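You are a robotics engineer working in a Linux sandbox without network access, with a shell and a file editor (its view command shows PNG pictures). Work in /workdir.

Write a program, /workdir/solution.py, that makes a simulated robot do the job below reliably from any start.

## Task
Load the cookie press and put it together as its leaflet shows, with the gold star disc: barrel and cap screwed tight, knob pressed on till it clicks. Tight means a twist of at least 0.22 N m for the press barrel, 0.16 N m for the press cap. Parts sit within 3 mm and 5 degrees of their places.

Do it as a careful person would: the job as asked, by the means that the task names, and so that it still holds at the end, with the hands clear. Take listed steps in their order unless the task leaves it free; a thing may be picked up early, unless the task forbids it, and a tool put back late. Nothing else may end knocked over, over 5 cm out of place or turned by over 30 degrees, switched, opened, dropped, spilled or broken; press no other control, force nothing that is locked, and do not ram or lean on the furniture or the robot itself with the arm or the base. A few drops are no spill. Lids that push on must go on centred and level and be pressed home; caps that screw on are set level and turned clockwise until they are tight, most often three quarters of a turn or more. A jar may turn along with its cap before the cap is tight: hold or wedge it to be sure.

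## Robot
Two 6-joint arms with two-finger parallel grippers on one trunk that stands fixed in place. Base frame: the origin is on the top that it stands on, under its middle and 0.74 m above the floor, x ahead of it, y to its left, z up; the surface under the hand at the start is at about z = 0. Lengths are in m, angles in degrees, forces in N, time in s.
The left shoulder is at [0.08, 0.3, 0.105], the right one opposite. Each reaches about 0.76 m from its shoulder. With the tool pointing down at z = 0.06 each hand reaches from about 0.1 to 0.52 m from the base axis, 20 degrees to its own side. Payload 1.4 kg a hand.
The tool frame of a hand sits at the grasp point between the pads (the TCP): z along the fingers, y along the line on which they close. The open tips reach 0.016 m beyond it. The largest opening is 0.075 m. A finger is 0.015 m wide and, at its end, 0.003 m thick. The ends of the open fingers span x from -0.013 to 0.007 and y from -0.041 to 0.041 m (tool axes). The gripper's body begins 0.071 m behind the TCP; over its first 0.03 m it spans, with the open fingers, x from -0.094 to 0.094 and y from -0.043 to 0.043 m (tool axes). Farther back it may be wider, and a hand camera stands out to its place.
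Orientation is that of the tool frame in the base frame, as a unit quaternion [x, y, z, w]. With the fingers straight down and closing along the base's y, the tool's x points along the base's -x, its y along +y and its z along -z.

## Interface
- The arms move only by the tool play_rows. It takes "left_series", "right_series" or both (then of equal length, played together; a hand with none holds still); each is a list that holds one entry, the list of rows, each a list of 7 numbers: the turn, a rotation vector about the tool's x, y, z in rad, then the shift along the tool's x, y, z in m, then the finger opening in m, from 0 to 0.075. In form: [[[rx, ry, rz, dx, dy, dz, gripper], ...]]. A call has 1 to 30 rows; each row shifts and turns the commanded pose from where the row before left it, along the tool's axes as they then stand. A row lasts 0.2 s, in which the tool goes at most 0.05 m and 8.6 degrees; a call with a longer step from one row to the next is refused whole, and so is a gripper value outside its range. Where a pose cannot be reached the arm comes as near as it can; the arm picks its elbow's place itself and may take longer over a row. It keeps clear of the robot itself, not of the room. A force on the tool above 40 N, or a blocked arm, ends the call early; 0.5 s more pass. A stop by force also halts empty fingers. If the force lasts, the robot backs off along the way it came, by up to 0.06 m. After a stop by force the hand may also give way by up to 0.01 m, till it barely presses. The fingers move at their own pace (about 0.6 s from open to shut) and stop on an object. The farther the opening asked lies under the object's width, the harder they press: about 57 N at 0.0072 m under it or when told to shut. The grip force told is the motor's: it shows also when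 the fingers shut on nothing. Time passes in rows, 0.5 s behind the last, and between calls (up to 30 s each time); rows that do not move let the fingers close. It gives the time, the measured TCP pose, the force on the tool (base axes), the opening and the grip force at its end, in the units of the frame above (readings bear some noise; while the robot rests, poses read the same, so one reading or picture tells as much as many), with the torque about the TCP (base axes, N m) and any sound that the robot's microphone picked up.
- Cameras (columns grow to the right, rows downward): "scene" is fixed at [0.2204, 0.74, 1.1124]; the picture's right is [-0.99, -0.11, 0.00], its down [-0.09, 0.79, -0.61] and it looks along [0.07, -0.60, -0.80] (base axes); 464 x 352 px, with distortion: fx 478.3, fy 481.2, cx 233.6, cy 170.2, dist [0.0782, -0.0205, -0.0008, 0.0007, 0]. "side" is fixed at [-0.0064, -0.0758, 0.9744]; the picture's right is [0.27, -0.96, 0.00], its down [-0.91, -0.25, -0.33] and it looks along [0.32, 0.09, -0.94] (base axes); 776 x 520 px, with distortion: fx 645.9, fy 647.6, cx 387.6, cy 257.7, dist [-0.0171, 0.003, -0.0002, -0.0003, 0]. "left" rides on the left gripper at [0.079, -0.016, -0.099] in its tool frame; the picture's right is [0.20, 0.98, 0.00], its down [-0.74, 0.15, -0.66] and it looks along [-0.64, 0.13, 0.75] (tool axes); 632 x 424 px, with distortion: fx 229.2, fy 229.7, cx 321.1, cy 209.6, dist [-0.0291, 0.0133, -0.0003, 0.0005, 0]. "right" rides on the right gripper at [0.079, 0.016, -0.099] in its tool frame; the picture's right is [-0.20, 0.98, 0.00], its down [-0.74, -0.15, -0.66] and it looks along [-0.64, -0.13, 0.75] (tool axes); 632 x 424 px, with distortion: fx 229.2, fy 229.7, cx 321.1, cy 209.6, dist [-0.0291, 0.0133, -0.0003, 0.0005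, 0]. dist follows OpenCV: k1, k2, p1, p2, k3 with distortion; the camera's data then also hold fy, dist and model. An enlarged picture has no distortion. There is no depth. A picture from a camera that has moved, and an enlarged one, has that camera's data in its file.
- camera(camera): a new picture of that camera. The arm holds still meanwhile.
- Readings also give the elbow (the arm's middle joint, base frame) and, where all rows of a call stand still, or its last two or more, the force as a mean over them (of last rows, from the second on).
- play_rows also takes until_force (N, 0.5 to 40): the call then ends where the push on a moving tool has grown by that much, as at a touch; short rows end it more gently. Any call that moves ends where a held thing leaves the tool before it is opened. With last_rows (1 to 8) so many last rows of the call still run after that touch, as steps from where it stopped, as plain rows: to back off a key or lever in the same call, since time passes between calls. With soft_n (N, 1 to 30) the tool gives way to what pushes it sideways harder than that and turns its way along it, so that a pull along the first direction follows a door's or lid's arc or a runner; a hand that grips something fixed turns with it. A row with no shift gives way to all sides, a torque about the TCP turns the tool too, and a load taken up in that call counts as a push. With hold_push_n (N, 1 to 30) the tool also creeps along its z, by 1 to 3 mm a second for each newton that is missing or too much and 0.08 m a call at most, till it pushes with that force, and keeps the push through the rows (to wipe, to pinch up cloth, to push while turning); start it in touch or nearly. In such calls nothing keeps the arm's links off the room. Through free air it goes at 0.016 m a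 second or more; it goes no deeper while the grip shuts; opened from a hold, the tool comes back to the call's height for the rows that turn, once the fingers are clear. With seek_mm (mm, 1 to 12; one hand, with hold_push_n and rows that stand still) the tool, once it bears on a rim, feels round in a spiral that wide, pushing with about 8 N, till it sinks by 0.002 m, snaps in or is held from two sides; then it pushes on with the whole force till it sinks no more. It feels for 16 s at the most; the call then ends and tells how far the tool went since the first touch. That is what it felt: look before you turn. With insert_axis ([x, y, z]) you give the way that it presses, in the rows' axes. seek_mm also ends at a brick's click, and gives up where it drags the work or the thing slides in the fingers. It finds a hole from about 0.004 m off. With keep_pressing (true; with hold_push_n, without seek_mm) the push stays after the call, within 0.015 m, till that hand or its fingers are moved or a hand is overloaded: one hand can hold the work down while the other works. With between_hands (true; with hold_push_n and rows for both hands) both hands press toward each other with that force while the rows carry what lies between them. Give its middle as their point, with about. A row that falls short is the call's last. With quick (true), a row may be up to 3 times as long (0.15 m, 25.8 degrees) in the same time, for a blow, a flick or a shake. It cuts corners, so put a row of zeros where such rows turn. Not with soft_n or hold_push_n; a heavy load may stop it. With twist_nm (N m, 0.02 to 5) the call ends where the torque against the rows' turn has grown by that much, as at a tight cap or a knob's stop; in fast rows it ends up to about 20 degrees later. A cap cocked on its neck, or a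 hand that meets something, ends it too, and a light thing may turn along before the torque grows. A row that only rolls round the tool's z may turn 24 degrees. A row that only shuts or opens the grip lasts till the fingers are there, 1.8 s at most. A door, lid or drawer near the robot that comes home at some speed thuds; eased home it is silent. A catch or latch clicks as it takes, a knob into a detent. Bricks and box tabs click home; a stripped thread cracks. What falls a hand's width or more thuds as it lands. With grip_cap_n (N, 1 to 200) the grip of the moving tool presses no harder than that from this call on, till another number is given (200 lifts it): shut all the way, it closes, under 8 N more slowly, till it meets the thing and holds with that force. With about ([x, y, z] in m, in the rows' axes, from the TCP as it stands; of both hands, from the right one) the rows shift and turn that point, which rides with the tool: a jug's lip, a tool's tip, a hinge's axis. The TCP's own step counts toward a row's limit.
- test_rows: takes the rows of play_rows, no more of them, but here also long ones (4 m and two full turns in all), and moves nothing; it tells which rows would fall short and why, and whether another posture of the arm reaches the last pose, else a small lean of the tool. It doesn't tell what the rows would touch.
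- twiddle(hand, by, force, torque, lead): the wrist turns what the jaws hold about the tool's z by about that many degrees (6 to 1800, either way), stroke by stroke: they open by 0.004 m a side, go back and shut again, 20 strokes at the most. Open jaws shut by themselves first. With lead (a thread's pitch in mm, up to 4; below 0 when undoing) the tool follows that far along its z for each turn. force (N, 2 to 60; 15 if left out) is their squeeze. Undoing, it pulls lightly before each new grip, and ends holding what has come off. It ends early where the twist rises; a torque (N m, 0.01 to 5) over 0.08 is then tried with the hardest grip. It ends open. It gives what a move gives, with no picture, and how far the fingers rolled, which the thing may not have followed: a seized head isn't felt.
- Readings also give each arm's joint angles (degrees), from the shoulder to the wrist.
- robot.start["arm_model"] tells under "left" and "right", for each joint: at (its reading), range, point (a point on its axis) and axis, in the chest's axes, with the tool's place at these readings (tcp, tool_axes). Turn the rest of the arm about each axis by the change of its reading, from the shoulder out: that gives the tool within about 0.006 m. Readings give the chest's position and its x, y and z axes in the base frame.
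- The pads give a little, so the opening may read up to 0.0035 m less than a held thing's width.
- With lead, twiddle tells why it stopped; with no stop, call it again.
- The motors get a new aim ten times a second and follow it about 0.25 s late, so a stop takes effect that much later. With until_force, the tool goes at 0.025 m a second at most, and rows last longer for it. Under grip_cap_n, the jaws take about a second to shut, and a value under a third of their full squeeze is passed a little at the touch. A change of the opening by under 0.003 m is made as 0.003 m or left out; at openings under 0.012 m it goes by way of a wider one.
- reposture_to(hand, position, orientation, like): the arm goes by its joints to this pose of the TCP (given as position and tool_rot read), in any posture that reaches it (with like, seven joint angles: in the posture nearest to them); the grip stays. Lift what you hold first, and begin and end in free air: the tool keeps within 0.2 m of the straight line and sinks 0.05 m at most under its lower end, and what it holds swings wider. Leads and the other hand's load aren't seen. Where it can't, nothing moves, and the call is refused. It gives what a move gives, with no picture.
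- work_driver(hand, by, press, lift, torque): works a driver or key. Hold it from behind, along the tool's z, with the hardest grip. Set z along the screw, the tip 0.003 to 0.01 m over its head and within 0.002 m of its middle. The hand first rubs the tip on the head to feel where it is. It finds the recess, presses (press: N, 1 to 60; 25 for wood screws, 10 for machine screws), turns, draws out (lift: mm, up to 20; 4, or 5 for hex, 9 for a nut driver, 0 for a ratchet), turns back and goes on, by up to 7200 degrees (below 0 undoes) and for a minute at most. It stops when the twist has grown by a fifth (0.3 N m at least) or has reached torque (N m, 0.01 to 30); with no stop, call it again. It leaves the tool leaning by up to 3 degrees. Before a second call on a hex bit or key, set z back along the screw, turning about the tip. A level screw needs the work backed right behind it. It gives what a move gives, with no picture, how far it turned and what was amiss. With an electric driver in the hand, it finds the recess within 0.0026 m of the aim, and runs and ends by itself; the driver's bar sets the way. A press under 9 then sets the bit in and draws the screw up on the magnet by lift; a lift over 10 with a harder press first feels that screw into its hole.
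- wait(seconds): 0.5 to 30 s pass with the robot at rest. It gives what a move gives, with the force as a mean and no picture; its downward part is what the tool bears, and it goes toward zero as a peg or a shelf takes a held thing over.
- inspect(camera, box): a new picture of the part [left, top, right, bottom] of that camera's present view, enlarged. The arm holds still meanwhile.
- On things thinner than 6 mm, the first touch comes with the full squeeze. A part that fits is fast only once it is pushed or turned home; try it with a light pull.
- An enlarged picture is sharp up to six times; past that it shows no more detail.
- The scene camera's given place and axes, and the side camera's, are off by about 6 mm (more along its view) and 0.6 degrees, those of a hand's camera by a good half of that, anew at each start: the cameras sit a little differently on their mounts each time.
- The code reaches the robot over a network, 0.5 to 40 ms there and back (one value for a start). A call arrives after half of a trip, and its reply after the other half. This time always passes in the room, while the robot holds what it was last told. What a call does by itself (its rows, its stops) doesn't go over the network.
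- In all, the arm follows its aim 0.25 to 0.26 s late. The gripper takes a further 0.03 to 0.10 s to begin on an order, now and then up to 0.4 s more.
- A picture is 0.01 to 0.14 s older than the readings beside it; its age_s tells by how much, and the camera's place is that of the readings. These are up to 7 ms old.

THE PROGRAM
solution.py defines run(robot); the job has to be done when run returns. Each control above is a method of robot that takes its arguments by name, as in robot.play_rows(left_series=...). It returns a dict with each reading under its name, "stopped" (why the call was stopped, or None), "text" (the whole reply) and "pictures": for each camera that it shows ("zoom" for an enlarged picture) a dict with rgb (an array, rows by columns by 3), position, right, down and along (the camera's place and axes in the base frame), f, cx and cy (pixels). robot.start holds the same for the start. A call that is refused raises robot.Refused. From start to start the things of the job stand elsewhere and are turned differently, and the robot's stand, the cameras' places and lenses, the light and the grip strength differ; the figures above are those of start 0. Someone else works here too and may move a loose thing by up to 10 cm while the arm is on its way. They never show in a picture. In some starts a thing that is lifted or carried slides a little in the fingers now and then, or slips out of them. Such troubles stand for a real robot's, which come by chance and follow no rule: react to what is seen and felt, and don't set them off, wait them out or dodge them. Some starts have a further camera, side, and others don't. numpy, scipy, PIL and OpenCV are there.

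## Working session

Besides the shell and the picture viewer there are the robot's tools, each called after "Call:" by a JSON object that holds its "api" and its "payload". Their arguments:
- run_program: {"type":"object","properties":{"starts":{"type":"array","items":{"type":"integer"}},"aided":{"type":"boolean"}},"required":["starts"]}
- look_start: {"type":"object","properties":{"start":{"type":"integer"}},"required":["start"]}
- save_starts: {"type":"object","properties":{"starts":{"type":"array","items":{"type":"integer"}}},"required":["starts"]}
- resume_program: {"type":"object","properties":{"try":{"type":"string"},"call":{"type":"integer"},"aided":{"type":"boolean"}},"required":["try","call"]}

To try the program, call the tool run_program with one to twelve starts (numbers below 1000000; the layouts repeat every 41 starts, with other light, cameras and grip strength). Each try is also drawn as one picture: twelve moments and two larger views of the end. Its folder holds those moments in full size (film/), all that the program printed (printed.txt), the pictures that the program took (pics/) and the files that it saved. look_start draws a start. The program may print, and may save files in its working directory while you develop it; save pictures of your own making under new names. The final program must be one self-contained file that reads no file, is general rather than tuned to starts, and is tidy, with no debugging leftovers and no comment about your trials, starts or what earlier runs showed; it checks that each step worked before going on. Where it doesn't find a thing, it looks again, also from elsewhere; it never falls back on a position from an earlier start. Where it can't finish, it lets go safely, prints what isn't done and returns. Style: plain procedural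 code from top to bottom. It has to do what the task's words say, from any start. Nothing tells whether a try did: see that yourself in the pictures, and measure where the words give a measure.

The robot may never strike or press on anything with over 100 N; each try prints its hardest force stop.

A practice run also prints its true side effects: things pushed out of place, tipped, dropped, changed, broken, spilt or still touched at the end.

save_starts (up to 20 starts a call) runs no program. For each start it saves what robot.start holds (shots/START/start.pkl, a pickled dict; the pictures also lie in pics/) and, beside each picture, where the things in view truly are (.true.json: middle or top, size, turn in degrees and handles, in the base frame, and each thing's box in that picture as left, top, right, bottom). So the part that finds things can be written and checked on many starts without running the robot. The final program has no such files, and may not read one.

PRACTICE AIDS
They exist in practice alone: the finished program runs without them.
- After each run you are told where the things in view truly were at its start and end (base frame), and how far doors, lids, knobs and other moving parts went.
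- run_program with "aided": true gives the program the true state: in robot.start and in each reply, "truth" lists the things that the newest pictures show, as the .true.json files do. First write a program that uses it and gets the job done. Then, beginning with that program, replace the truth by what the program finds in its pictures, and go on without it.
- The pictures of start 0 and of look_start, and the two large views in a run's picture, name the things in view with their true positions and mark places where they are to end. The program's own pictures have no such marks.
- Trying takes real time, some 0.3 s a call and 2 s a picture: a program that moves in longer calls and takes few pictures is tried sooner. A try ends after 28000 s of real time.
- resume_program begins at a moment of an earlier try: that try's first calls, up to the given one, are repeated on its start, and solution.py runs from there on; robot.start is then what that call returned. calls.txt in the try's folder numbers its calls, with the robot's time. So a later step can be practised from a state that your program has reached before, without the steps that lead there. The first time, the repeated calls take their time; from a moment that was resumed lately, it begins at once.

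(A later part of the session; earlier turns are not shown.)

```bash
cd /workdir; sed -n 1,520p final.py
```

```text
"""Load the cookie press and put it together.

Lengths are in mm and angles in degrees; a pose is a 4x4 matrix. A part's pose has its origin in
the middle of the face that ends up lowest, and its z along the part's axis.
"""
from functools import lru_cache
from itertools import product

import cv2
import numpy as np
from numpy.linalg import inv, norm
from scipy.optimize import least_squares
from scipy.sparse.csgraph import dijkstra
from scipy.spatial.distance import cdist
from scipy.spatial.transform import Rotation

X, Y, Z = np.eye(3)
HANDS = ("right", "left")
SIDE = {"right": -1, "left": 1}

job = {}      # the robot, its last reply, the leaflet, and what has been seen and fitted so far
arms = {}     # for each hand: joints, finger gap, arm error, camera mount and what it holds
places = {}   # the last known pose of each loose part


class Trouble(Exception):
    """A step did not work out."""


def attempt(step, *arguments):
    """Run a step; whether it went without trouble."""
    try:
        step(*arguments)
    except (Trouble, job["robot"].Refused) as trouble:
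        print("trouble:", trouble)
        return False
    return True


# ---------------------------------------------------------------- geometry

def unit(v):
    return v / (norm(v, axis=-1, keepdims=True) + 1e-12)


def sin(degrees):
    return np.sin(np.radians(degrees))


def cos(degrees):
    return np.cos(np.radians(degrees))


def atan(y, x):
    return np.degrees(np.arctan2(y, x))


def angle_between(a, b):
    return atan(norm(np.cross(a, b), axis=-1), np.sum(a * b, axis=-1))


def shift(offset):
    offset = np.asarray(offset, float)
    pose = np.tile(np.eye(4), offset.shape[:-1] + (1, 1))
    pose[..., :3, 3] = offset
    return pose


def spin(axis, degrees=1.0):
    """The turn about an axis; without an angle, the axis is a rotation vector."""
    vector = np.asarray(axis, float) * np.radians(degrees)[..., None]
    pose = shift(0 * vector)
    turns = Rotation.from_rotvec(vector.reshape(-1, 3)).as_matrix()
    pose[..., :3, :3] = turns.reshape(vector.shape + (3,))
    return pose


def turn_of(pose):
    return Rotation.from_matrix(pose[..., :3, :3]).as_rotvec(degrees=True)


def swing(a, b):
    """The shortest turn that takes direction a to direction b."""
    return spin(unit(np.cross(a, b) + 1e-9 * X), angle_between(a, b))


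def apply(pose, points):
    return points @ np.swapaxes(pose[..., :3, :3], -1, -2) + pose[..., None, :3, 3]


def origin(pose, height=0.0):
    return pose[..., :3, 3] + height * pose[..., :3, 2]


def axis_of(pose):
    return pose[..., :3, 2]


# ---------------------------------------------------------------- the arms

UPPER_ARM, FOREARM, FOREARM_BEND, WRIST_LINK = 264.0, 252.3, 13.76, 74.0
TOOL = np.array([44.0, 0.0, 166.3])
LOWEST = np.array([-148.0, -88.0, 2.0, -88.0, -88.0, -118.0])
HIGHEST = np.array([148.0, 118.0, 175.0, 88.0, 88.0, 118.0])
STIFFNESS = np.radians([80.0, 80.0, 80.0, 10.0, 10.0, 10.0])  # N m for each degree
# An arm's error: six joint offsets, the lean of its base about x and y, and a shift.
USUAL_ERROR = np.array([0.0, 0.45, 0.4, 0.0, 0.0, 0.0, 0.0, -1.0, 0.0, 0.0, 3.0])
ERROR_SPREAD = np.array([0.5, 0.4, 0.5, 3.0, 1.5, 1.5, 0.2, 0.3, 3.0, 3.0, 3.0])
MOUNT = {"left": shift([79.0, -16.0, -99.0]) @ spin([-34.37, -27.95, 74.70]),
         "right": shift([79.0, 16.0, -99.0]) @ spin([-29.50, -36.26, 96.80])}


def base_of(hand):
    return np.array([60.0, 300.0 * SIDE[hand], 105.0])


def links(hand, joints):
    """The poses of upper arm, forearm, wrist link and tool, as the joints read."""
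    q = np.moveaxis(np.asarray(joints, float), -1, 0)
    upper = shift(base_of(hand)) @ spin(Z, q[0]) @ shift(20 * X) @ spin(Y, q[1])
    fore = upper @ shift(UPPER_ARM * Z) @ spin(Y, q[2] - FOREARM_BEND)
    wrist = fore @ shift(FOREARM * Z) @ spin(Y, q[3] + FOREARM_BEND)
    tool = wrist @ shift(WRIST_LINK * Z) @ spin(X, q[4]) @ spin(Z, q[5]) @ shift(TOOL)
    return upper, fore, wrist, tool


def solve_joints(hand, tool):
    """The joints at which the tool reads this pose; NaN out of reach."""
    centre = origin(tool @ shift(-TOOL)) - base_of(hand)
    yaw = atan(centre[..., 1], centre[..., 0])
    along = axis_of(spin(Z, -yaw) @ tool)
    pitch = atan(along[..., 0], along[..., 2]) % 360
    side = -atan(along[..., 1], np.hypot(along[..., 0], along[..., 2]))
    rest = spin(X, -side) @ spin(Y, -pitch) @ spin(Z, -yaw) @ tool
    out = norm(centre[..., :2], axis=-1) - 20 - WRIST_LINK * sin(pitch)
    up = centre[..., 2] - WRIST_LINK * cos(pitch)
    fold = (out ** 2 + up ** 2 - UPPER_ARM ** 2 - FOREARM ** 2) / (2 * UPPER_ARM * FOREARM)
    bend = np.degrees(np.arccos(np.where(abs(fold) < 1, fold, np.nan)))
    shoulder = atan(out, up) - atan(FOREARM * sin(bend), UPPER_ARM + FOREARM * fold)
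    elbow = bend + FOREARM_BEND
    roll = atan(rest[..., 1, 0], rest[..., 0, 0])
    return np.stack([yaw, shoulder, elbow, pitch - shoulder - elbow, side, roll], axis=-1)


def joint_room(joints):
    """How far the nearest joint is from its limit."""
    return np.nan_to_num(np.minimum(joints - LOWEST, HIGHEST - joints), nan=-99).min(axis=-1)


def joint_error(joints, error):
    """The joints' offsets, and the sag of the wrist under the gripper's weight."""
    sag = np.zeros(np.shape(joints))
    sag[..., 3] = 0.95 * sin(joints[..., 1:4].sum(axis=-1))
    sag[..., 4] = -0.84 * sin(joints[..., 4])
    return error[:6] + sag


def base_error(hand, error):
    """The arm is zeroed in its rest pose, so there only the error's shift remains."""
    rest = shift([400.0, 300.0 * SIDE[hand], 120.0]) @ spin(Y, 180)
    joints = solve_joints(hand, rest)
    lean = spin([error[6], error[7], 0.0])
    reached = lean @ links(hand, joints + joint_error(joints, error))[3]
    return shift(origin(rest) - origin(reached) + error[8:]) @ lean


def true_links(hand, joints, error=None):
    error = arms[hand]["error"] if error is None else error
    base = base_error(hand, error)
    return [base @ link for link in links(hand, joints + joint_error(joints, error))]


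def tool_pose(hand):
    """Where the tool truly is."""
    return true_links(hand, arms[hand]["joints"])[3]


def joints_for(hand, tool):
    """The joint readings at which the tool truly has this pose."""
    error = arms[hand]["error"]
    joints = solve_joints(hand, inv(base_error(hand, error)) @ tool)
    return joints - joint_error(joints - error[:6], error)


def listen(reply):
    job["clicked"] |= any(sound in str(reply.get("heard")) for sound in ("snap", "click"))
    return reply


def take_readings(reply):
    job["reply"] = listen(reply)
    for hand in HANDS:
        tool = shift(1000 * np.array(reply[hand + "_position"]))
        tool[:3, :3] = Rotation.from_quat(reply[hand + "_tool_rot"]).as_matrix()
        angles = posture(hand, np.delete(reply[hand + "_joint angles"], 2) - np.array([0, 0, 0, 0, 90, 0]))
        arms[hand]["joints"] = (angles + solve_joints(hand, tool)) / 2
        arms[hand]["gap"] = 1000 * reply[hand + "_finger_gap"]
    return reply


def play(hand, postures, **options):
    """One row to each posture. After a stop, or short of a row, the robot goes on from where it is."""
    poses = links(hand, [arms[hand]["command"], *postures])[3]
    moves = inv(poses[:-1]) @ poses[1:]
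    rows = np.c_[np.radians(turn_of(moves)), origin(moves) / 1000, [arms[hand]["opening"] / 1000] * len(moves)]
    reply = take_readings(job["robot"].play_rows(**{hand + "_series": [rows.round(9).tolist()]}, **options))
    stopped = reply["stopped"] or "out of reach" in reply["text"] and "out of reach"
    arms[hand]["command"] = postures[-1]
    for side in HANDS:
        if stopped and (side == hand or side + " hand" in stopped):
            arms[side]["command"] = arms[side]["joints"]
    return stopped


def drive(hand, path, step):
    """Lead the command through these postures, evenly in joint space; what stopped it, if anything."""
    postures = []
    for start, end in zip([arms[hand]["command"], *path], path):
        count = 1
        while True:
            line = np.linspace(start, end, count + 1)
            poses = links(hand, line)[3]
            moves = inv(poses[:-1]) @ poses[1:]
            excess = max(norm(origin(moves), axis=1).max() / step, norm(turn_of(moves), axis=1).max() / 8)
            if excess <= 1:
                break
            count = max(count + 1, int(count * excess))
        postures += list(line[1:])
    for first in range(0, len(postures), 30):
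        some = postures[first:first + 30]
        stopped = play(hand, some)
        if stopped and "left the tool" in stopped:  # squashed dough sets this off too; a look will tell
            return drive(hand, postures[first + norm(some - arms[hand]["joints"], axis=1).argmin():], step)
        if stopped:
            return stopped
    return None


def set_fingers(hand, opening, force=200):
    arms[hand]["opening"] = float(np.clip(opening, 0, 75))
    play(hand, [arms[hand]["command"]], grip_cap_n=force)
    play(hand, [arms[hand]["command"]] * 2)


def levers(hand, joints, point):
    """Each joint's torque for a unit force (N) and a unit torque (N m) at a point of the tool."""
    tool = true_links(hand, joints)[3]
    nudges = true_links(hand, joints + 0.01 * np.eye(6))[3] @ inv(tool)
    return np.c_[(apply(nudges, point[None])[:, 0] - point) / 1000, np.radians(turn_of(nudges))] / np.radians(0.01)


def pushing(hand, joints, point, force):
    """The command that makes the soft joints push with this force while they stand at these angles."""
    return joints + levers(hand, joints, point)[:, :3] @ force / STIFFNESS


def load_at(hand, point):
    """The force and torque that the tool exerts, from how far the joints trail their command."""
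    joints = arms[hand]["joints"]
    likely = np.array([4.0, 4.0, 20.0, 0.15, 0.15, 1.0])
    slopes = levers(hand, joints, point) * likely / STIFFNESS[:, None]
    trail = arms[hand]["command"] - joints
    return likely * np.linalg.solve(slopes.T @ slopes + 0.1 * np.eye(6), slopes.T @ trail)


def strain(hand):
    """By how many degrees the joints trail their command; friction alone makes up to one."""
    return abs(arms[hand]["command"] - arms[hand]["joints"]).max()


def zero_strain(hand):
    """In free air, what the joints trail by beyond friction is load or drift of the command."""
    trail = arms[hand]["command"] - arms[hand]["joints"]
    arms[hand]["command"] = arms[hand]["joints"] + np.clip(trail, -0.4, 0.4)


def relax(hand):
    """Take any push off the joints, so that the hand doesn't spring on when it lets go."""
    for limit in (0.7, 0.9, 1.3, 1.8):
        if strain(hand) < limit:
            break
        drive(hand, [arms[hand]["joints"]], 8)


# ---------------------------------------------------------------- the parts

# Sections through the round parts: radius, height, and whether that corner shows as an edge.
DISC = [(0, 0, 0), (22.8, 0, 1), (22.8, 4, 1), (0, 4, 0)]
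DOUGH = [(0, 0, 0), (17.6, 0, 1), (19.5, 2, 1), (19.5, 22, 1), (17.6, 24, 1), (0, 24, 0)]
SECTIONS = {
    "foot": [(36, 0, 0), (40, 0, 1), (40, 2.9, 0), (41, 2.9, 1), (41, 7, 1), (29.8, 21.5, 0),
             (29.45, 34, 1), (25.95, 34, 1), (24.6, 32.6, 1), (24.6, 20, 1), (18.9, 20, 1),
             (18.9, 15.8, 1)],
    "gold disc": DISC, "silver disc": DISC, "black disc": DISC,
    "barrel": [(20.7, 0, 1), (23.8, 0, 1), (23.8, 11.3, 1), (26.5, 11.5, 1), (26.5, 22, 1),
               (23.5, 22, 1), (23.5, 93, 0), (23.8, 93, 1), (23.8, 105, 1), (22, 105, 1),
               (20.7, 103.7, 1), (20.7, 93, 1), (23.4, 93, 0), (23.4, 11.3, 0), (20.7, 11.3, 1)],
    "brown dough": DOUGH, "cream dough": DOUGH, "pink dough": DOUGH,
    "plunger": [(0, 0, 0), (20, 0, 1), (20, 10.2, 1), (5.42, 10.2, 1), (5.42, 72, 1),
                (3.7, 72, 0), (3.7, 83, 1), (0, 83, 0)],
    "cap": [(24, 0, 1), (27.8, 0, 0), (28.45, 0.6, 1), (28.45, 15.2, 1), (27.8, 16, 1),
            (7.6, 16, 1), (6.06, 14.5, 1), (6.06, 11.6, 1), (7.6, 10, 1), (24, 10, 0)],
    "collar": [(7.6, 0, 1), (12.3, 0, 1), (13, 0.7, 1), (13, 13.3, 1), (12.3, 14, 1),
               (7.6, 14, 1), (6.1, 12.5, 1), (6.1, 1.5, 1)],
    "knob": [(4.1, 0, 1), (10.92, 0, 1), (10.92, 10.6, 1), (18.87, 15.4, 1), (18.87, 24.8, 1),
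             (14.5, 28, 0), (8, 29.4, 0), (0, 30, 0), (0, 12, 0), (4.1, 12, 0)],
    "mouth": [(20.7, 0, 1), (23.8, 0, 1), (23.8, 12, 1), (22, 12, 1), (20.7, 10.7, 1)],
    "rod": [(0, 0, 0), (5.42, 0, 0), (5.42, 20, 1), (3.7, 20, 0), (3.7, 31, 1), (0, 31, 0)],
}
RADIUS = {name: max(r for r, z, edge in corners) for name, corners in SECTIONS.items()}
LENGTH = {name: max(z for r, z, edge in corners) for name, corners in SECTIONS.items()}

# The edges of a finger that the hand's camera sees, in the tool frame with y from the pad.
FINGER = np.array([(7.2, 21.9, -49.4), (7.4, 6.4, -12.8), (6.9, 1.9, 14.3), (6.2, -0.6, 14.6),
                   (-5.5, -0.8, 13.3), (-45.7, 1.4, -31.0)])


def alone(name):
    """A shape lists parts on one axis, each with the height at which it begins."""
    return ((name, 0.0),)


def extent(shape):
    """The lowest and the highest point of a shape on its axis, and its radius."""
    return (min(height for name, height in shape),
            max(height + LENGTH[name] for name, height in shape),
            max(RADIUS[name] for name, height in shape))


def lowest_point(name, poses):
    corners = np.array(SECTIONS[name])
    upward = axis_of(poses)[..., 2:]
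    drop = corners[:, 1] * upward - corners[:, 0] * np.sqrt(np.maximum(1 - upward ** 2, 0))
    return origin(poses)[..., 2] + drop.min(axis=-1)


@lru_cache(maxsize=50)
def solid_of(shape):
    """The inside of a shape, as a map over height and radius in quarters of a mm."""
    solid = np.zeros((1000, 200), np.uint8)
    for name, height in shape:
        corners = np.array(SECTIONS[name])[:, :2] + [0, height + 2]
        cv2.fillPoly(solid, [np.int32(corners * 64)], 1, shift=4)
    return cv2.erode(solid, np.ones((3, 3), np.uint8)) > 0


@lru_cache(maxsize=3000)
def contour(shape, out, up, step, pieces=None):
    """Points on a shape's rims and sides as seen from (out, 0, up): place, direction, visible."""
    samples = []
    for name, height in pieces or shape:
        corners = np.array(SECTIONS[name], float) + [0, height, 0]
        for (r, z, edge), (dr, dz, _) in zip(corners, np.roll(corners, -1, axis=0) - corners):
            count = max(8, int(2 * np.pi * r / step)) if edge else 0
            for turn in (np.arange(count) + 0.5) * 360 / max(count, 1):
                samples.append((r, z, turn, 0, 1, 0, 1))
            if dz > 0.5 and r > 0:
                graze = (dz * r + dr * (up - z)) / (dz * max(out, 1e-3))
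                turn = np.degrees(np.arccos(np.clip(graze, -1, 1)))
                count = max(1, int(np.hypot(dr, dz) / step))
                samples += [(r + share * dr, z + share * dz, sign * turn, dr, 0, dz, abs(graze) < 1)
                            for share in (np.arange(count) + 0.5) / count for sign in (1, -1)]
    r, z, turn, dr, around, dz, visible = np.array(samples).T
    c, s = cos(turn), sin(turn)
    points = np.c_[r * c, r * s, z]
    directions = unit(np.c_[dr * c - around * s, dr * s + around * c, dz])
    steps = np.r_[np.arange(0.7, 10, 0.7), np.arange(10, 110, 1.5)]
    rays = points[:, None] + unit([out, 0, up] - points)[:, None] * steps[:, None]
    row = np.clip(4 * rays[..., 2] + 8.5, 0, 999).astype(int)
    column = np.clip(4 * norm(rays[..., :2], axis=-1) + 0.5, 0, 199).astype(int)
    return points, directions, (visible > 0) & ~solid_of(shape)[row, column].any(axis=1)


def facing(poses, eye):
    """The same poses, rolled about their axes so that x points to the eye's side."""
    seen = origin(inv(poses) @ eye)
    return poses @ spin(Z, atan(seen[..., 1], seen[..., 0])), norm(seen[..., :2], axis=-1), seen[..., 2]


# ---------------------------------------------------------------- pictures

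WHOLE_VIEW = (0, 0, 632, 424)
FOCAL, CENTRE = 229.0, np.array([321.0, 210.0])
DIRECTIONS = 12


def eye_pose(hand):
    return tool_pose(hand) @ arms[hand]["mount"]


def project(picture, points):
    seen = apply(inv(picture["eye"]), points)
    return picture["centre"] + picture["focal"] * seen[..., :2] / np.maximum(seen[..., 2:], 1)


def pixel_values(image, pixels, outside):
    column, row = np.moveaxis(np.rint(pixels).astype(int), -1, 0)
    inside = (column >= 0) & (row >= 0) & (column < image.shape[1]) & (row < image.shape[0])
    return np.where(inside, image[row * inside, column * inside], outside)


def cover(picture, points):
    """Mark what lies behind the hull of these points as hidden."""
    hull = cv2.convexHull(np.int32(np.clip(project(picture, points), -9999, 9999)))
    cv2.fillConvexPoly(picture["open"], hull, 0)
    cv2.polylines(picture["open"], [hull], True, 0, int(picture["focal"] / 100) + 2)


def take_picture(hand, box=WHOLE_VIEW):
    shot = listen(job["robot"].inspect(camera=hand, box=[int(side) for side in box]))["pictures"]["zoom"]
    rgb = np.float32(shot["rgb"])
    picture = {"hand": hand, "rgb": rgb, "tone": np.sqrt(rgb + 8), "eye": eye_pose(hand),
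               "focal": shot["f"], "centre": np.array([shot["cx"], shot["cy"]]),
               "open": np.ones(rgb.shape[:2], np.uint8)}
    tool, half = tool_pose(hand), arms[hand]["gap"] / 2
    for side in (1, -1):
        for piece in ([*FINGER[1:5], (7.4, 0, -13), (-30, 6, -13), (-30, 0, -13)],
                      [*FINGER[:2], (7.4, 0, -13), (7, 0, -58), (-30, 6, -13), (-30, 0, -13),
                       (-94, 0, -58), (-94, 20, -58)]):
            cover(picture, apply(tool, (np.array(piece) + half * Y) * [1, side, 1]))
    cover(picture, apply(tool, np.array([(x, y, z) for x in (2, -94) for y in (-44, 44)
                                         for z in (-66, -90)])))
    return picture


def close_up(hand, point, radius):
    """An enlarged picture of a ball about this point, or None where that is out of view."""
    seen = apply(inv(eye_pose(hand)), point[None])[0]
    middle = CENTRE + FOCAL * seen[:2] / max(seen[2], 1)
    if np.any(middle < 0) or np.any(middle > WHOLE_VIEW[2:]):
        return None
    half = max(FOCAL * radius * norm(seen) / seen[2] ** 2, 32)
    return take_picture(hand, np.clip(np.r_[middle - half, middle + half], 0, WHOLE_VIEW[2:] * 2))


def edge_distances(picture):
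    """For each direction, a map of the distance to the nearest edge that runs that way."""
    if "distances" not in picture:
        tone = cv2.GaussianBlur(picture["tone"], (0, 0), 0.8 + picture["focal"] / 2000)
        slope = cv2.Sobel(tone, -1, 1, 0) + 1j * cv2.Sobel(tone, -1, 0, 1)
        slope = 100 * np.sqrt((slope ** 2).sum(axis=2))
        faint = max(40, 2.5 * np.median(abs(slope)))
        edges = cv2.Canny(np.int16(slope.real), np.int16(slope.imag), faint, 1.6 * faint,
                          L2gradient=True) > 0
        way = (np.angle(slope) / np.pi + 0.5) * DIRECTIONS
        maps = []
        for k in range(DIRECTIONS):
            along = abs((way - k + DIRECTIONS / 2) % DIRECTIONS - DIRECTIONS / 2) < 1.3
            maps.append(cv2.distanceTransform(np.uint8(~(edges & along)), cv2.DIST_L2, 3))
        picture["distances"] = np.where(picture["open"] > 0, np.minimum(maps, 999), np.nan)
    return picture["distances"]


def edge_support(picture, points, directions, width):
    """How well the picture bears out an edge at each point: 0 to 1, NaN where it is hidden."""
    maps = edge_distances(picture)
    pixels = project(picture, points)
    step = project(picture, points + 0.5 * directions) - pixels
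    way = np.rint(np.arctan2(step[..., 1], step[..., 0]) / np.pi * DIRECTIONS).astype(int)
    column, row = np.moveaxis(np.rint(pixels).astype(int), -1, 0)
    inside = (column >= 0) & (row >= 0) & (column < maps.shape[2]) & (row < maps.shape[1])
    distance = np.where(inside, maps[way % DIRECTIONS, row * inside, column * inside], np.nan)
    return 1 / (1 + (distance / width) ** 2)


def rate_poses(picture, shape, poses, width, step, pieces=None):
    """The share of a shape's contour that shows in the picture, for many poses at once."""
    low, high, radius = extent(shape)
    middle = (low + high) / 2
    poses, out, up = facing(poses, picture["eye"])
    away = 1.3 ** round(np.log(np.median(np.hypot(out, up - middle))) / np.log(1.3))
    rises, which = np.unique(4 * np.rint(atan(up - middle, out) / 4), return_inverse=True)
    ratings = np.zeros(len(poses))
    for k, rise in enumerate(rises):
        points, directions, visible = contour(shape, away * cos(rise), middle + away * sin(rise), step, pieces)
        group = poses[which == k]
        support = edge_support(picture, apply(group, points[visible]),
                               directions[visible] @ np.swapaxes(group[:, :3, :3], 1, 2), width)
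        ratings[which == k] = np.nan_to_num(support, nan=0.35).sum(axis=1) / max(visible.sum(), 1)
    return ratings


def scatter(poses, pivot, count, distance, angle):
    """Random poses about these, turned about the point at the pivot's height on their axes."""
    poses = np.repeat(poses.reshape(-1, 4, 4), count, axis=0)
    noise = job["random"].normal(size=(2, len(poses), 3))
    noise[:, ::count] = 0
    return (shift(noise[0] * distance) @ poses @ shift(pivot * Z) @ spin(noise[1] * angle)
            @ shift(-pivot * Z))


def edge_equations(picture, points, directions, pivot, width):
    """Normal equations for the shift and turn that bring these edges onto the picture's."""
    pixels = project(picture, points)
    along = unit(project(picture, points + 0.1 * directions) - pixels)
    across = np.c_[-along[:, 1], along[:, 0]]
    blur = round(max(0.9, width / 4), 1)
    if blur not in picture:
        picture[blur] = cv2.GaussianBlur(picture["tone"], (0, 0), blur)
    pace = max(0.5, blur / 2)
    reach = int((2.5 * width + 1) / pace) + 2
    offsets = pace * np.arange(-reach, reach + 1)
    tones = 0
    for aside in (-1.5 * blur, 0, 1.5 * blur):
        grid = np.float32((pixels + aside * along)[:, None] + offsets[:, None] * across[:, None])
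        tones += cv2.remap(picture[blur], grid, None, cv2.INTER_LINEAR, None, cv2.BORDER_REPLICATE)
    contrast = norm(tones[:, 2:] - tones[:, :-2], axis=2) * blur / pace / 2.4
    before, here, after = contrast[:, :-2], contrast[:, 1:-1], contrast[:, 2:]
    offsets = offsets[2:-2] + pace / 2 * (before - after) / np.minimum(before - 2 * here + after, -1e-6)
    weights = ((here > before) & (here >= after)) * here ** 2 / (here ** 2 + 0.25)
    weights = weights * np.exp(-0.5 * (offsets / width) ** 2)
    best = np.arange(len(points)), weights.argmax(axis=1)
    in_view = pixel_values(picture["open"], pixels, 0)
    weight, offset = weights[best] * in_view, offsets[best] * (weights[best] > 0)
    pull = np.stack([((project(picture, points + 0.1 * way) - pixels) * across).sum(axis=1) * 10
                     for way in (X, Y, Z)], axis=1)
    slopes = np.c_[pull, np.radians(np.cross(points - pivot, pull))]
    trust = weight / max(width, 2.0) ** 2
    return (slopes.T * trust) @ slopes, slopes.T @ (trust * offset), weight.sum(), in_view.sum()
```

```bash
cd /workdir; sed -n 520,1000p final.py
```

```text
def polish(picture, shape, pose, expected, spread, widths=(3, 2, 1.2, 1.2)):
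    """Fit a shape to the picture's edges; spread tells how far it may lie from what is expected."""
    low, high, radius = extent(shape)
    middle = (low + high) / 2
    prior = np.diag(1 / np.repeat(spread, 3) ** 2)
    for width in widths:
        pose, out, up = facing(pose, picture["eye"])
        points, directions, visible = contour(shape, float(out), float(up), min(1.5, radius / 14))
        for _ in range(3):
            pivot = origin(pose, middle)
            matrix, vector, weight, in_view = edge_equations(
                picture, apply(pose, points[visible]), directions[visible] @ pose[:3, :3].T, pivot, width)
            astray = np.r_[pivot - origin(expected, middle), turn_of(swing(axis_of(expected), axis_of(pose)))]
            roll = np.r_[0, 0, 0, axis_of(pose)]
            step = np.linalg.solve(matrix + prior + 1e3 * np.outer(roll, roll), vector - prior @ astray)
            pose = shift(pivot + step[:3]) @ spin(step[3:]) @ shift(-pivot) @ pose
    return pose, weight / max(in_view, 0.6 * visible.sum())


def fit_shape(picture, shape, guesses, spread):
    """The pose near these guesses that best explains the picture, and its rating from 0 to 1."""
    low, high, radius = extent(shape)
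    middle = (low + high) / 2
    guesses = guesses.reshape(-1, 4, 4)
    scale = picture["focal"] / max(apply(inv(picture["eye"]), origin(guesses, middle))[0, 2], 30)
    size = np.hypot(radius, high - middle)
    distance, angle = spread
    poses = scatter(guesses, middle, 1500 // len(guesses), distance, angle)
    for _ in range(7):
        slack = max(distance, np.radians(angle) * size / 2)
        ratings = rate_poses(picture, shape, poses, max(1.2, slack * scale / 4), round(size / 7))
        poses = poses[np.argsort(-ratings)[:20]]
        best = poses[[0, 4, 12]]
        distance, angle = 0.6 * distance, 0.65 * angle
        poses = scatter(poses, middle, 30, distance, angle)
    if len(guesses) == 1:
        fits = [polish(picture, shape, pose, guesses[0], spread) for pose in (*best, guesses[0])]
    else:
        fits = [polish(picture, shape, pose, pose, spread) for pose in best]
    return max(fits, key=lambda fit: fit[1])


def calibrate_mount(hand):
    """Find how the camera sits on the hand from the outlines of the fingers."""
    views = []
    for opening in (75, 30, 0):
        set_fingers(hand, opening)
        picture = take_picture(hand, (160, 130, 480, 344))
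        picture["open"][:], picture["eye"] = 1, MOUNT[hand]
        points, directions = [], []
        for side in (1, -1):
            corners = (FINGER + arms[hand]["gap"] / 2 * Y) * [1, side, 1]
            for k, count in enumerate((16, 12, 2, 4 * (opening > 60), 16 * (opening > 15))):
                run = corners[k + 1] - corners[k]
                points += [corners[k] + (share + 0.5) / count * run for share in range(count)]
                directions += [unit(run)] * count
        views.append((picture, np.array(points), np.array(directions)))
    offsets = np.zeros((1, 3))
    for spread in (5, 2.5, 1.2, 0.6):
        offsets = np.repeat(offsets, 3000 // len(offsets), axis=0)
        offsets = offsets + spread * job["random"].normal(size=offsets.shape)
        support = sum(np.nansum(edge_support(picture, points - offsets[:, None], directions, 1 + spread),
                                axis=1) for picture, points, directions in views)
        offsets = offsets[np.argsort(-support)[:20]]
    prior = np.diag(1 / np.repeat([3.5, 0.3], 3) ** 2)
    pivot, astray = origin(MOUNT[hand]), np.r_[offsets[0], 0, 0, 0]
    for width in np.repeat([4, 2, 1.2], 4):
        arms[hand]["mount"] = shift(pivot + astray[:3]) @ spin(astray[3:]) @ shift(-pivot) @ MOUNT[hand]
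        matrix, vector = prior.copy(), -prior @ astray
        for picture, points, directions in views:
            picture["eye"] = arms[hand]["mount"]
            equations = edge_equations(picture, points, directions, pivot, width)
            matrix, vector = matrix + equations[0], vector - equations[1]
        astray += np.linalg.solve(matrix, vector)


# ---------------------------------------------------------------- finding things

# A paint is log(red / green), log(blue / green) and log(green), each beyond that of the table's
# wood, followed by how much each may vary.
TEAL = (-0.8, 0.28, 0.05, 0.3, 0.1, 0.5)
MIRROR = (0.0, 0.0, 0.0, 9.0, 9.0, 9.0)
PAPER = (-0.16, 0.22, 0.2, 0.04, 0.06, 0.5)
# For each part: its paint, the height and radius of the painted piece, and the tilts it may rest at.
LOOKS = {
    "cap": (TEAL, 12, 28, (0, 0, 0, 15, 180)),
    "gold disc": ((0.05, -0.7, 0.1, 0.15, 0.25, 0.5), 3, 23, (0, 0, 0, 15)),
    "foot": (MIRROR, 20, 40, (0,)),
    "collar": ((0.35, -0.25, -0.05, 0.12, 0.17, 0.4), 9, 13, (0, 0, 25, 90)),
    "pink dough": ((0.19, 0.35, 0.08, 0.11, 0.08, 0.42), 15, 20, (0, 0, 23, 90)),
    "brown dough": ((0.18, 0.08, -0.62, 0.08, 0.08, 0.38), 15, 20, (0, 0, 23, 90)),
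    "cream dough": ((-0.11, 0.03, 0.45, 0.08, 0.06, 0.28), 22, 19, (0, 0, 23, 90)),
    "barrel": ((-0.6, 0.26, -0.1, 0.22, 0.1, 0.5), 17, 16, (92, 92, 92, 84, 99, 0, 180)),
    "knob": (TEAL, 20, 18, (0, 0, 20, 62, 94, 160, 180)),
    "plunger": ((-0.16, 0.24, 0.3, 0.04, 0.06, 0.35), 9, 20, (0, 0, 20, 20, 95, 103)),
    "black disc": ((-0.14, 0.26, -0.9, 0.06, 0.09, 0.5), 3, 23, (0,)),
    "silver disc": ((-0.16, 0.24, 0.16, 0.04, 0.06, 0.45), 3, 23, (0,)),
}
# Heights at which parts stand upright until they are moved: on the table, on pegs, on the board.
STANDS_AT = {"foot": 0, "gold disc": 18, "silver disc": 18, "black disc": 18, "cap": 10, "collar": 10}
PALE = ("cream dough", "plunger")  # hard to tell from the dough board by paint
CELL = 3.0
TABLE = np.stack(np.meshgrid(np.arange(0, 640, CELL), np.arange(-680, 560, CELL), [20.0], indexing="ij"), -1)[:, :, 0]


def colour_logs(picture):
    if "logs" not in picture:
        picture["logs"] = np.log(cv2.GaussianBlur(picture["rgb"], (0, 0), 0.8) + 4)
    return np.moveaxis(picture["logs"], -1, 0)


def overview(hand):
    """A picture of the camera's whole view; it also tells the colour of the table's wood."""
    picture = take_picture(hand)
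    pixels = project(picture, TABLE[20:-25].reshape(-1, 3))
    column, row = np.rint(pixels[pixel_values(picture["open"], pixels, 0) > 0]).astype(int).T
    if len(row) > 500:
        red, green, blue = colour_logs(picture)[:, row, column]
        arms[hand]["wood"].append(np.median([red - green, blue - green, green], axis=1))
    return picture


def likeness(picture, paint):
    """How well each pixel matches a paint; an overexposed channel may be brighter than it reads."""
    reddish, bluish, level = paint[:3] + np.median(arms[picture["hand"]]["wood"], axis=0)
    red, green, blue = colour_logs(picture)
    green = np.where(green > np.log(252), np.maximum(green, blue - bluish), green)
    red = np.where(red > np.log(252), np.maximum(red, green + reddish), red)
    misses = np.stack([red - green - reddish, blue - green - bluish, green - level], axis=-1) / paint[3:]
    return np.float32(np.exp(-0.5 * (misses ** 2).sum(axis=-1) / (1 + job["misses"])) * picture["open"])


def peaks(scores, least, count):
    """The places on the table with the highest scores in their neighbourhoods."""
    tops = (scores == cv2.dilate(scores, np.ones((9, 9)))) & (scores > least)
    return list(TABLE[tops][np.argsort(-scores[tops])[:count]])


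def outline_ratings(picture, shape, height, cells):
    """How well a shape's outline shows, if it stands with this height in line with cells of the table."""
    eye, ratings = origin(picture["eye"]), np.zeros(cells.shape)
    if cells.any():
        rays = TABLE[cells] - eye
        poses = shift(eye + rays * (height + 3 - eye[2]) / rays[:, 2:] - height * Z)
        ratings[cells] = rate_poses(picture, shape, poses, 2.0, round(extent(shape)[2] / 3.5))
    return ratings


def likely_spots(picture, name, shape):
    """Where a patch of a part's paint and size shows or, if its paint tells little, its outline."""
    paint, height, radius, tilts = LOOKS[name]
    pixels = np.float32(project(picture, TABLE))
    in_view = (norm(TABLE - origin(picture["eye"]), axis=-1) < 520) & (pixel_values(picture["open"], pixels, 0) > 0)
    if name == "foot":
        return peaks(outline_ratings(picture, shape, height, in_view), 0.58 if len(shape) == 1 else 0.47, 2)
    from_above = cv2.remap(likeness(picture, paint), pixels, None, cv2.INTER_LINEAR)
    patch, ground = (cv2.GaussianBlur(from_above, (0, 0), share * radius / CELL) for share in (0.6, 1.3))
    spots = peaks((patch - 0.8 * ground) * in_view, 0.02, 6)
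    if name in PALE:
        spots += peaks(outline_ratings(picture, shape, height, in_view & (patch > 0.15)), 0.4, 3)
    if name == "barrel":  # upright, it shows little of its paint from above
        spots += peaks(outline_ratings(picture, shape, height, in_view & (ground > 0.003)), 0.48, 2)
    return spots


def resting_poses(picture, name, spot, count):
    """Random poses in which a part could lie with its painted piece in line with this spot."""
    paint, height, radius, tilts = LOOKS[name]
    random = job["random"]
    poses = (spin(Z, random.uniform(0, 360, count)) @ spin(Y, random.choice(tilts, count))
             @ spin(random.normal(0, 2, (count, 3))) @ shift(-height * Z))
    level = random.uniform(-3, 20 if "disc" in name else 12, count) - lowest_point(name, poses)
    spreads = random.choice((5, 14, 14), (count, 1)) if name == "barrel" else 2 + RADIUS[name] / 8
    eye = origin(picture["eye"])
    rays = spot + spreads * random.normal(size=(count, 3)) * [1, 1, 0] - eye
    return shift(eye + rays * (level[:, None] - eye[2]) / rays[:, 2:]) @ poses


def rough_fit(picture, name, shape, spot):
    """The resting poses at a spot that suit an overview best, and the first one's rating."""
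    poses, step = resting_poses(picture, name, spot, 2000 if LENGTH[name] > 50 else 600), round(RADIUS[name] / 4)
    for spread in (5, 3, 2) * (name == "barrel"):
        ratings = rate_poses(picture, shape, poses, 0.6 * spread, step)
        poses = scatter(poses[np.argsort(-ratings)[:40]], LENGTH[name] / 2, 20, spread, spread)
    ratings = rate_poses(picture, shape, poses, 1.5, step)
    return poses[np.argsort(-ratings)[:30]], ratings.max()


def has_paint(picture, name, pose):
    """How much of the part's painted piece shows its paint."""
    paint, height, radius, tilts = LOOKS[name]
    points, directions, visible = contour(alone(name), *map(float, facing(pose, picture["eye"])[1:]), 3)
    shares = (0.9, 0.96) if name == "barrel" and abs(axis_of(pose)[2]) > 0.7 else (0.6, 0.75, 0.9)
    points = points[abs(points[:, 2] - height) < (5.6 if name == "barrel" else 23)] - height * Z
    points = np.vstack([share * points for share in shares]) + height * Z
    pixels = project(picture, apply(facing(pose, picture["eye"])[0], points))
    return np.percentile(pixel_values(likeness(picture, paint), pixels, 0), 75)


def is_taken(name, pose):
    """Whether another part is known to lie there."""
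    middle = origin(pose, LOOKS[name][1])
    return any(norm(origin(there, LOOKS[other][1]) - middle) < 0.7 * max(RADIUS[name], RADIUS[other]) + 8
               for other, there in places.items()
               if other != name and not (name == "foot" and other in job["stack"]))


def look_closely(hand, shape, guesses, spread):
    """Fit a shape in an enlarged picture: its pose and rating."""
    low, high, radius = extent(shape)
    guesses = guesses.reshape(-1, 4, 4)
    middles = origin(guesses, (low + high) / 2)
    size = np.hypot(radius, (high - low) / 2) + np.median(norm(middles - middles[0], axis=1))
    picture = close_up(hand, middles[0], size + 2 * spread[0] + 4)
    return (guesses[0], 0.0) if picture is None else fit_shape(picture, shape, guesses, spread)


def detect(picture, name):
    """Look for a part anywhere in an overview: the poses that bear a close look, with ratings."""
    shape = alone(name) + (("barrel", 24),) * (name == "foot" and "barrel" in job["stack"])
    candidates, found, lenience = [], [], 0.025 * min(job["misses"], 3)
    for spot in likely_spots(picture, name, shape):
        guesses, rating = rough_fit(picture, name, shape, spot)
        least = {"foot": 0.36, "barrel": 0.46}.get(name, 0.5)
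        if rating > least - lenience and has_paint(picture, name, guesses[0]) > 0.2:
            candidates.append((rating, guesses))
    for _, guesses in sorted(candidates, key=lambda candidate: -candidate[0])[:3]:
        if any(norm(origin(pose, 10) - origin(guesses[0], 10)) < 8 for pose, rating in found):
            continue
        pose, rating = look_closely(picture["hand"], shape, guesses, (3, 6))
        odd_tilt = min(abs(angle_between(axis_of(pose), Z) - tilt) for tilt in LOOKS[name][3])
        rating -= 0.004 * odd_tilt
        if rating > 0.5 - lenience and has_paint(picture, name, pose) > 0.3:
            found.append((pose, rating))
    return found


def is_resting(name, pose):
    """Whether a part with this pose would lie on the table, a board or a peg."""
    return -7 < lowest_point(name, pose) < (25 if "disc" in name else 17)


def above_table(name, pose):
    """A part that seems to reach into the table lies on it."""
    return shift(max(-lowest_point(name, pose), 0) * Z) @ pose


def find_leaflet(pictures):
    """Place the leaflet: its z runs up the face from the middle of the lower edge, x into it."""
    half = LEAFLET_WIDTH / 2
    across = np.linspace(12 - half, half - 12, 21)
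    on = np.array([(0, y, z) for y in across for z in (6, 30, 55)]
                  + [(0, y, z) for y in across[[0, -1]] for z in range(10, 70, 6)])
    off = np.array([(0, y, z) for y in across for z in (-8, -20)]
                   + [(0, y, z) for y in (-half - 20, -half - 8, half + 8, half + 20) for z in range(5, 65, 6)])
    maps = [np.where(picture["open"] > 0, cv2.dilate(likeness(picture, PAPER), np.ones((3, 3))), np.nan)
            for picture in pictures]
    guesses = job["random"].uniform((340, -320, -8), (640, 220, 8), (2500, 3))
    for spread in (10, 5, 3, 0):
        poses = shift(guesses * [1, 1, 0]) @ spin(Z, guesses[:, 2]) @ spin(Y, LEAFLET_LEAN)
        ratings = 0
        for picture, paper in zip(pictures, maps):
            for points, sign in ((on, 1), (off, -1)):
                values = pixel_values(paper, project(picture, apply(poses, points)), np.nan)
                ratings = ratings + sign * np.nansum(values - 0.3, axis=1) / len(points)
        best = np.argsort(-ratings)[:20]
        guesses = np.repeat(guesses[best], 25, axis=0)
        guesses += job["random"].normal(0, spread, guesses.shape) * [1, 1, 0.2]
    if ratings[best[0]] > 0.25:
        job["leaflet"] = poses[best[0]]


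def find_board(pictures, names):
    """Place the board that carries these parts by its upper edges."""
    carried = np.array([origin(places[name]) for name in names if name in places])
    if len(carried):
        shares = np.linspace(-0.9, 0.9, 10)
        outline = BOARD * np.array([(s, side, 1) for side in (-1, 1) for s in shares]
                                   + [(side, s, 1) for side in (-1, 1) for s in shares])
        directions = np.repeat([X, Y], 20, axis=0)
        guesses = job["random"].uniform((-70, -70, -7), (70, 70, 7), (3000, 3)) + carried.mean(axis=0) * [1, 1, 0]
        for spread in (4, 2, 1, 0):
            poses = shift(guesses * [1, 1, 0]) @ spin(Z, guesses[:, 2])
            ratings = sum(np.nansum(edge_support(picture, apply(poses, outline), directions, 1.5 + spread / 2) - 0.3, axis=1)
                          for picture in pictures)
            best = np.argsort(-ratings)[:20]
            guesses = np.repeat(guesses[best], 20, axis=0)
            guesses += job["random"].normal(0, spread, guesses.shape) * [1, 1, 0.4]
        job["boards"].append(poses[best[0]])


def without_leaflet(picture):
    """A copy of an overview in which the leaflet, with its drawings of the parts, is hidden."""
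    picture = dict(picture, open=picture["open"].copy())
    if job["leaflet"] is not None:
        face = apply(job["leaflet"], np.array([(0, y, z) for y in np.linspace(-0.5, 0.5, 15) * LEAFLET_WIDTH
                                               for z in np.linspace(15, LEAFLET_LENGTH, 8)]))
        face = face[apply(inv(picture["eye"]), face)[:, 2] > 30]
        if len(face):
            cover(picture, face)
    return picture


def sighted_poses(errors):
    """All sightings in the base frame, if the arms have these errors."""
    hands, names, joints, poses, ratings = (np.array(column) for column in zip(*job["sightings"]))
    ranges = norm(origin(poses) - origin(MOUNT["left"]) * [1, 0, 1], axis=1)
    for hand, error in zip(HANDS, errors):
        mine = hands == hand
        if mine.any():
            poses[mine] = true_links(hand, joints[mine], error)[3] @ poses[mine]
    return names, poses, ratings, (ranges / 220) ** 2


def calibration_misfit(deviations):
    """How far the sightings disagree with each other and with the heights that parts stand at."""
    names, poses, ratings, noise = sighted_poses(USUAL_ERROR + ERROR_SPREAD * deviations.reshape(2, -1))
    misfit, shares = [], []
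    for name in set(names) & set(STANDS_AT):
        mine, blur = poses[names == name], noise[names == name, None]
        one, other = np.triu_indices(len(mine), 1)
        alone_misfit = np.c_[origin(mine)[:, 2] - STANDS_AT[name], 100 * axis_of(mine)[:, :2]] / blur
        misfit += [alone_misfit, origin(mine[one] - mine[other], LENGTH[name]) / np.hypot(blur[one], blur[other])]
        shares += [1] * len(mine) + [2 / len(mine)] * len(one)
    misfit = np.vstack(misfit)
    size = (misfit ** 2).sum(axis=1) + 1e-9
    softened = misfit * np.sqrt(np.array(shares) * 9 * np.log1p(size / 9) / size)[:, None]
    return np.r_[softened.ravel(), deviations]


def calibrate_arms():
    """Fit both arms' errors to all sightings so far."""
    if any(sighting[1] in STANDS_AT for sighting in job["sightings"]):
        deviations = np.ravel([(arms[hand]["error"] - USUAL_ERROR) / ERROR_SPREAD for hand in HANDS])
        deviations = least_squares(calibration_misfit, deviations, max_nfev=25, ftol=1e-4).x
        for hand, row in zip(HANDS, deviations.reshape(2, -1)):
            arms[hand]["error"] = USUAL_ERROR + ERROR_SPREAD * row


def place_sighted_parts():
    """Give each part the pose that most of its sightings agree on; how many do, for each part."""
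    places.clear()
    counts = dict.fromkeys(LOOKS, 0)
    if job["sightings"]:
        names, poses, ratings, noise = sighted_poses([arms[hand]["error"] for hand in HANDS])
        for name in LOOKS:
            mine = [k for k in np.flatnonzero(names == name)
                    if is_resting(name, poses[k]) and not is_taken(name, poses[k])]
            if mine:
                ends = origin(poses[mine], LENGTH[name] / 2 if "dough" in name else LENGTH[name])
                agree = norm(ends[:, None] - ends, axis=2) < 12
                votes = agree @ (ratings[mine] - 0.45) + 0.1 * (ratings[mine] - 0.1 * noise[mine])
                places[name] = above_table(name, poses[mine][votes.argmax()])
                counts[name] = agree[votes.argmax()].sum()
    return counts


def note_sightings(picture, names):
    hand = picture["hand"]
    for name in names:
        for pose, rating in detect(picture, name):
            job["sightings"].append((hand, name, arms[hand]["joints"], inv(tool_pose(hand)) @ pose, rating))


def survey_view(hand, overviews):
    """Take in one view: refine the arms' errors, the leaflet's place and those of the parts."""
    overviews.append(dict(overview(hand), joints=arms[hand]["joints"]))
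    if job["leaflet"] is None:
        find_leaflet(overviews[-1:])
    note_sightings(without_leaflet(overviews[-1]), STANDS_AT)
    calibrate_arms()
    for picture in overviews:
        picture["eye"] = true_links(picture["hand"], picture["joints"])[3] @ arms[picture["hand"]]["mount"]
    find_leaflet(overviews)
    counts = place_sighted_parts()
    note_sightings(without_leaflet(overviews[-1]), [name for name in LOOKS if name not in STANDS_AT and counts[name] < 3])
    place_sighted_parts()


# ---------------------------------------------------------------- keeping clear

# Balls that enclose a link, with some room to spare: x, y, z and radius in the link's frame.
UPPER_BALLS = np.array([(0, 0, z, 45) for z in (0, 70, 140, 205, 264)])
FORE_BALLS = np.array([(-45, 0, 50, 50), (-35, 0, 120, 42), (-18, 0, 190, 42), (0, 0, 252, 50)])
WRIST_BALLS = np.array([(0, 0, 74, 48), (-45, 0, 74, 42), (-80, 0, 74, 42)])
PALM_BALLS = np.array([(-44, 0, -135, 42), (-44, 0, -100, 42), (20, 0, -112, 22), (48, 0, -112, 22)]
                      + [(x, y, -74, 24) for x in (-80, -44, -8) for y in (-30, 0, 30)])
FINGER_BALLS = np.array([(5, 1.5, 13.5, 2.5), (-5, 1.5, 13.5, 2.5), (4, 2.5, 4, 4), (-12, 2.5, 2, 4),
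                         (2, 4, -10, 6.5), (-14, 4, -12, 6.5), (-27, 4, -12, 6.5), (-2, 10, -28, 11),
                         (-22, 10, -30, 11), (-41, 10, -30, 11), (-5, 14, -48, 15), (-33, 14, -50, 15),
                         (-60, 14, -48, 15), (-84, 14, -58, 15)])
STAND_BALLS = np.array([(60, 300, z, 62) for z in (60, 110)]
                       + [(-10, 0, z, 52) for z in (30, 75)] + [(-50, 0, z, 55) for z in range(120, 500, 80)])
BASE_PLATE = np.array([(24, 200, -50), (94, 400, 53)])  # two corners of the space over the left one
BOARD = np.array([125.0, 85.0, 10.0])
WALL = 690.0
LEAFLET_WIDTH, LEAFLET_LENGTH, LEAFLET_LEAN = 420.0, 300.0, 28.0


def arm_balls(hand, link_poses, gap):
    """Centres and radii of the balls about an arm, from the shoulder out to what it holds."""
    upper, fore, wrist, tool = link_poses
    fingers = FINGER_BALLS + [0, gap / 2, 0, 0]
    on_tool = [PALM_BALLS, [(*origin(MOUNT[hand]), 36)], fingers, fingers * [1, -1, 1, 1]]
    if arms[hand]["held"]:
        name, grasp = arms[hand]["held"]
        heights = np.linspace(8, LENGTH[name] - 8, int(LENGTH[name] / 25) + 1)
        on_tool.append([(*origin(grasp, height), RADIUS[name] + 2) for height in heights])
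    groups = ((upper, UPPER_BALLS), (fore, FORE_BALLS), (wrist, WRIST_BALLS), (tool, np.vstack(on_tool)))
    return (np.concatenate([apply(link, balls[:, :3]) for link, balls in groups], axis=-2),
            np.concatenate([balls[:, 3] for link, balls in groups]))


@lru_cache(maxsize=None)
def distances_around(name):
    """The distance from a part, holes left out, as a map over height and radius in mm."""
    inside = np.zeros((330, 140), np.uint8)
    cv2.fillPoly(inside, [np.int32(16 * (np.array(SECTIONS[name])[:, :2] + [0, 110]))], 1, shift=4)
    inside = np.maximum.accumulate(inside[:, ::-1], axis=1)[:, ::-1]
    return cv2.distanceTransform(np.uint8(inside == 0), cv2.DIST_L2, 5)


def box_distance(pose, low, high, points):
    local = apply(inv(pose), points)
    outside = np.maximum(low - local, local - high)
    return norm(np.maximum(outside, 0), axis=-1) + np.minimum(outside.max(axis=-1), 0)


def ball_distance(centres, radii, points):
    return (cdist(points.reshape(-1, 3), centres) - radii).min(axis=1).reshape(points.shape[:-1])


def room_at(points):
    """The distance from these points to the things on the table."""
    room = WALL - points[..., 0]
    for name, pose in places.items():
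        local = apply(inv(pose), points)
        row = np.clip(local[..., 2] + 110.5, 0, 329).astype(int)
        column = np.clip(np.hypot(local[..., 0], local[..., 1]) + 0.5, 0, 139).astype(int)
        room = np.minimum(room, distances_around(name)[row, column])
    for pose in job["boards"]:
        room = np.minimum(room, box_distance(pose, -BOARD - 3, BOARD + [3, 3, 0], points))
    if job["leaflet"] is not None:
        half = LEAFLET_WIDTH / 2 + 6
        room = np.minimum(room, box_distance(job["leaflet"], (0, -half, -300), (300, half, LEAFLET_LENGTH + 6), points))
    return room


def to_the_left(points):
    return points * [1, 0, 1] + abs(points) * Y


def room_around(hand, joints, gap):
    """The distance from each ball of this arm to anything else, for one posture or many.
    The robot refuses to come near its base plates as it reads its pose, so that counts too."""
    centres, radii = arm_balls(hand, true_links(hand, joints), gap)
    as_read = arm_balls(hand, links(hand, joints), gap)[0]
    room = np.minimum(centres[..., 2], room_at(centres))
    upper, fore = len(UPPER_BALLS), len(UPPER_BALLS) + len(FORE_BALLS)
    outer, other = centres[..., upper:, :], other_hand(hand)
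    other_arm = arm_balls(other, true_links(other, arms[other]["post"]), arms[other]["gap"])
    plates = box_distance(np.eye(4), *BASE_PLATE, to_the_left(np.array([outer, as_read[..., upper:, :]])))
    body = ball_distance(STAND_BALLS[:, :3], STAND_BALLS[:, 3], to_the_left(outer))
    body = np.minimum(body, plates.min(axis=0) - 9)
    body += np.maximum(radii[upper:] - 22, 0)  # the body's own outline has room to spare for these
    room[..., upper:] = np.minimum.reduce([room[..., upper:], body, ball_distance(*other_arm, outer)])
    own = norm(centres[..., fore:, None, :] - centres[..., None, :upper - 1, :], axis=-1) - radii[:upper - 1]
    room[..., fore:] = np.minimum(room[..., fore:], own.min(axis=-1))
    return room - radii


def clearance(hand, joints, gap):
    return room_around(hand, joints, gap).min(axis=-1)


# ---------------------------------------------------------------- moving

# Postures of the right arm; the left arm's are their mirror images.
PARKED = (-30, -5, 92, 83, 0, 0)
```

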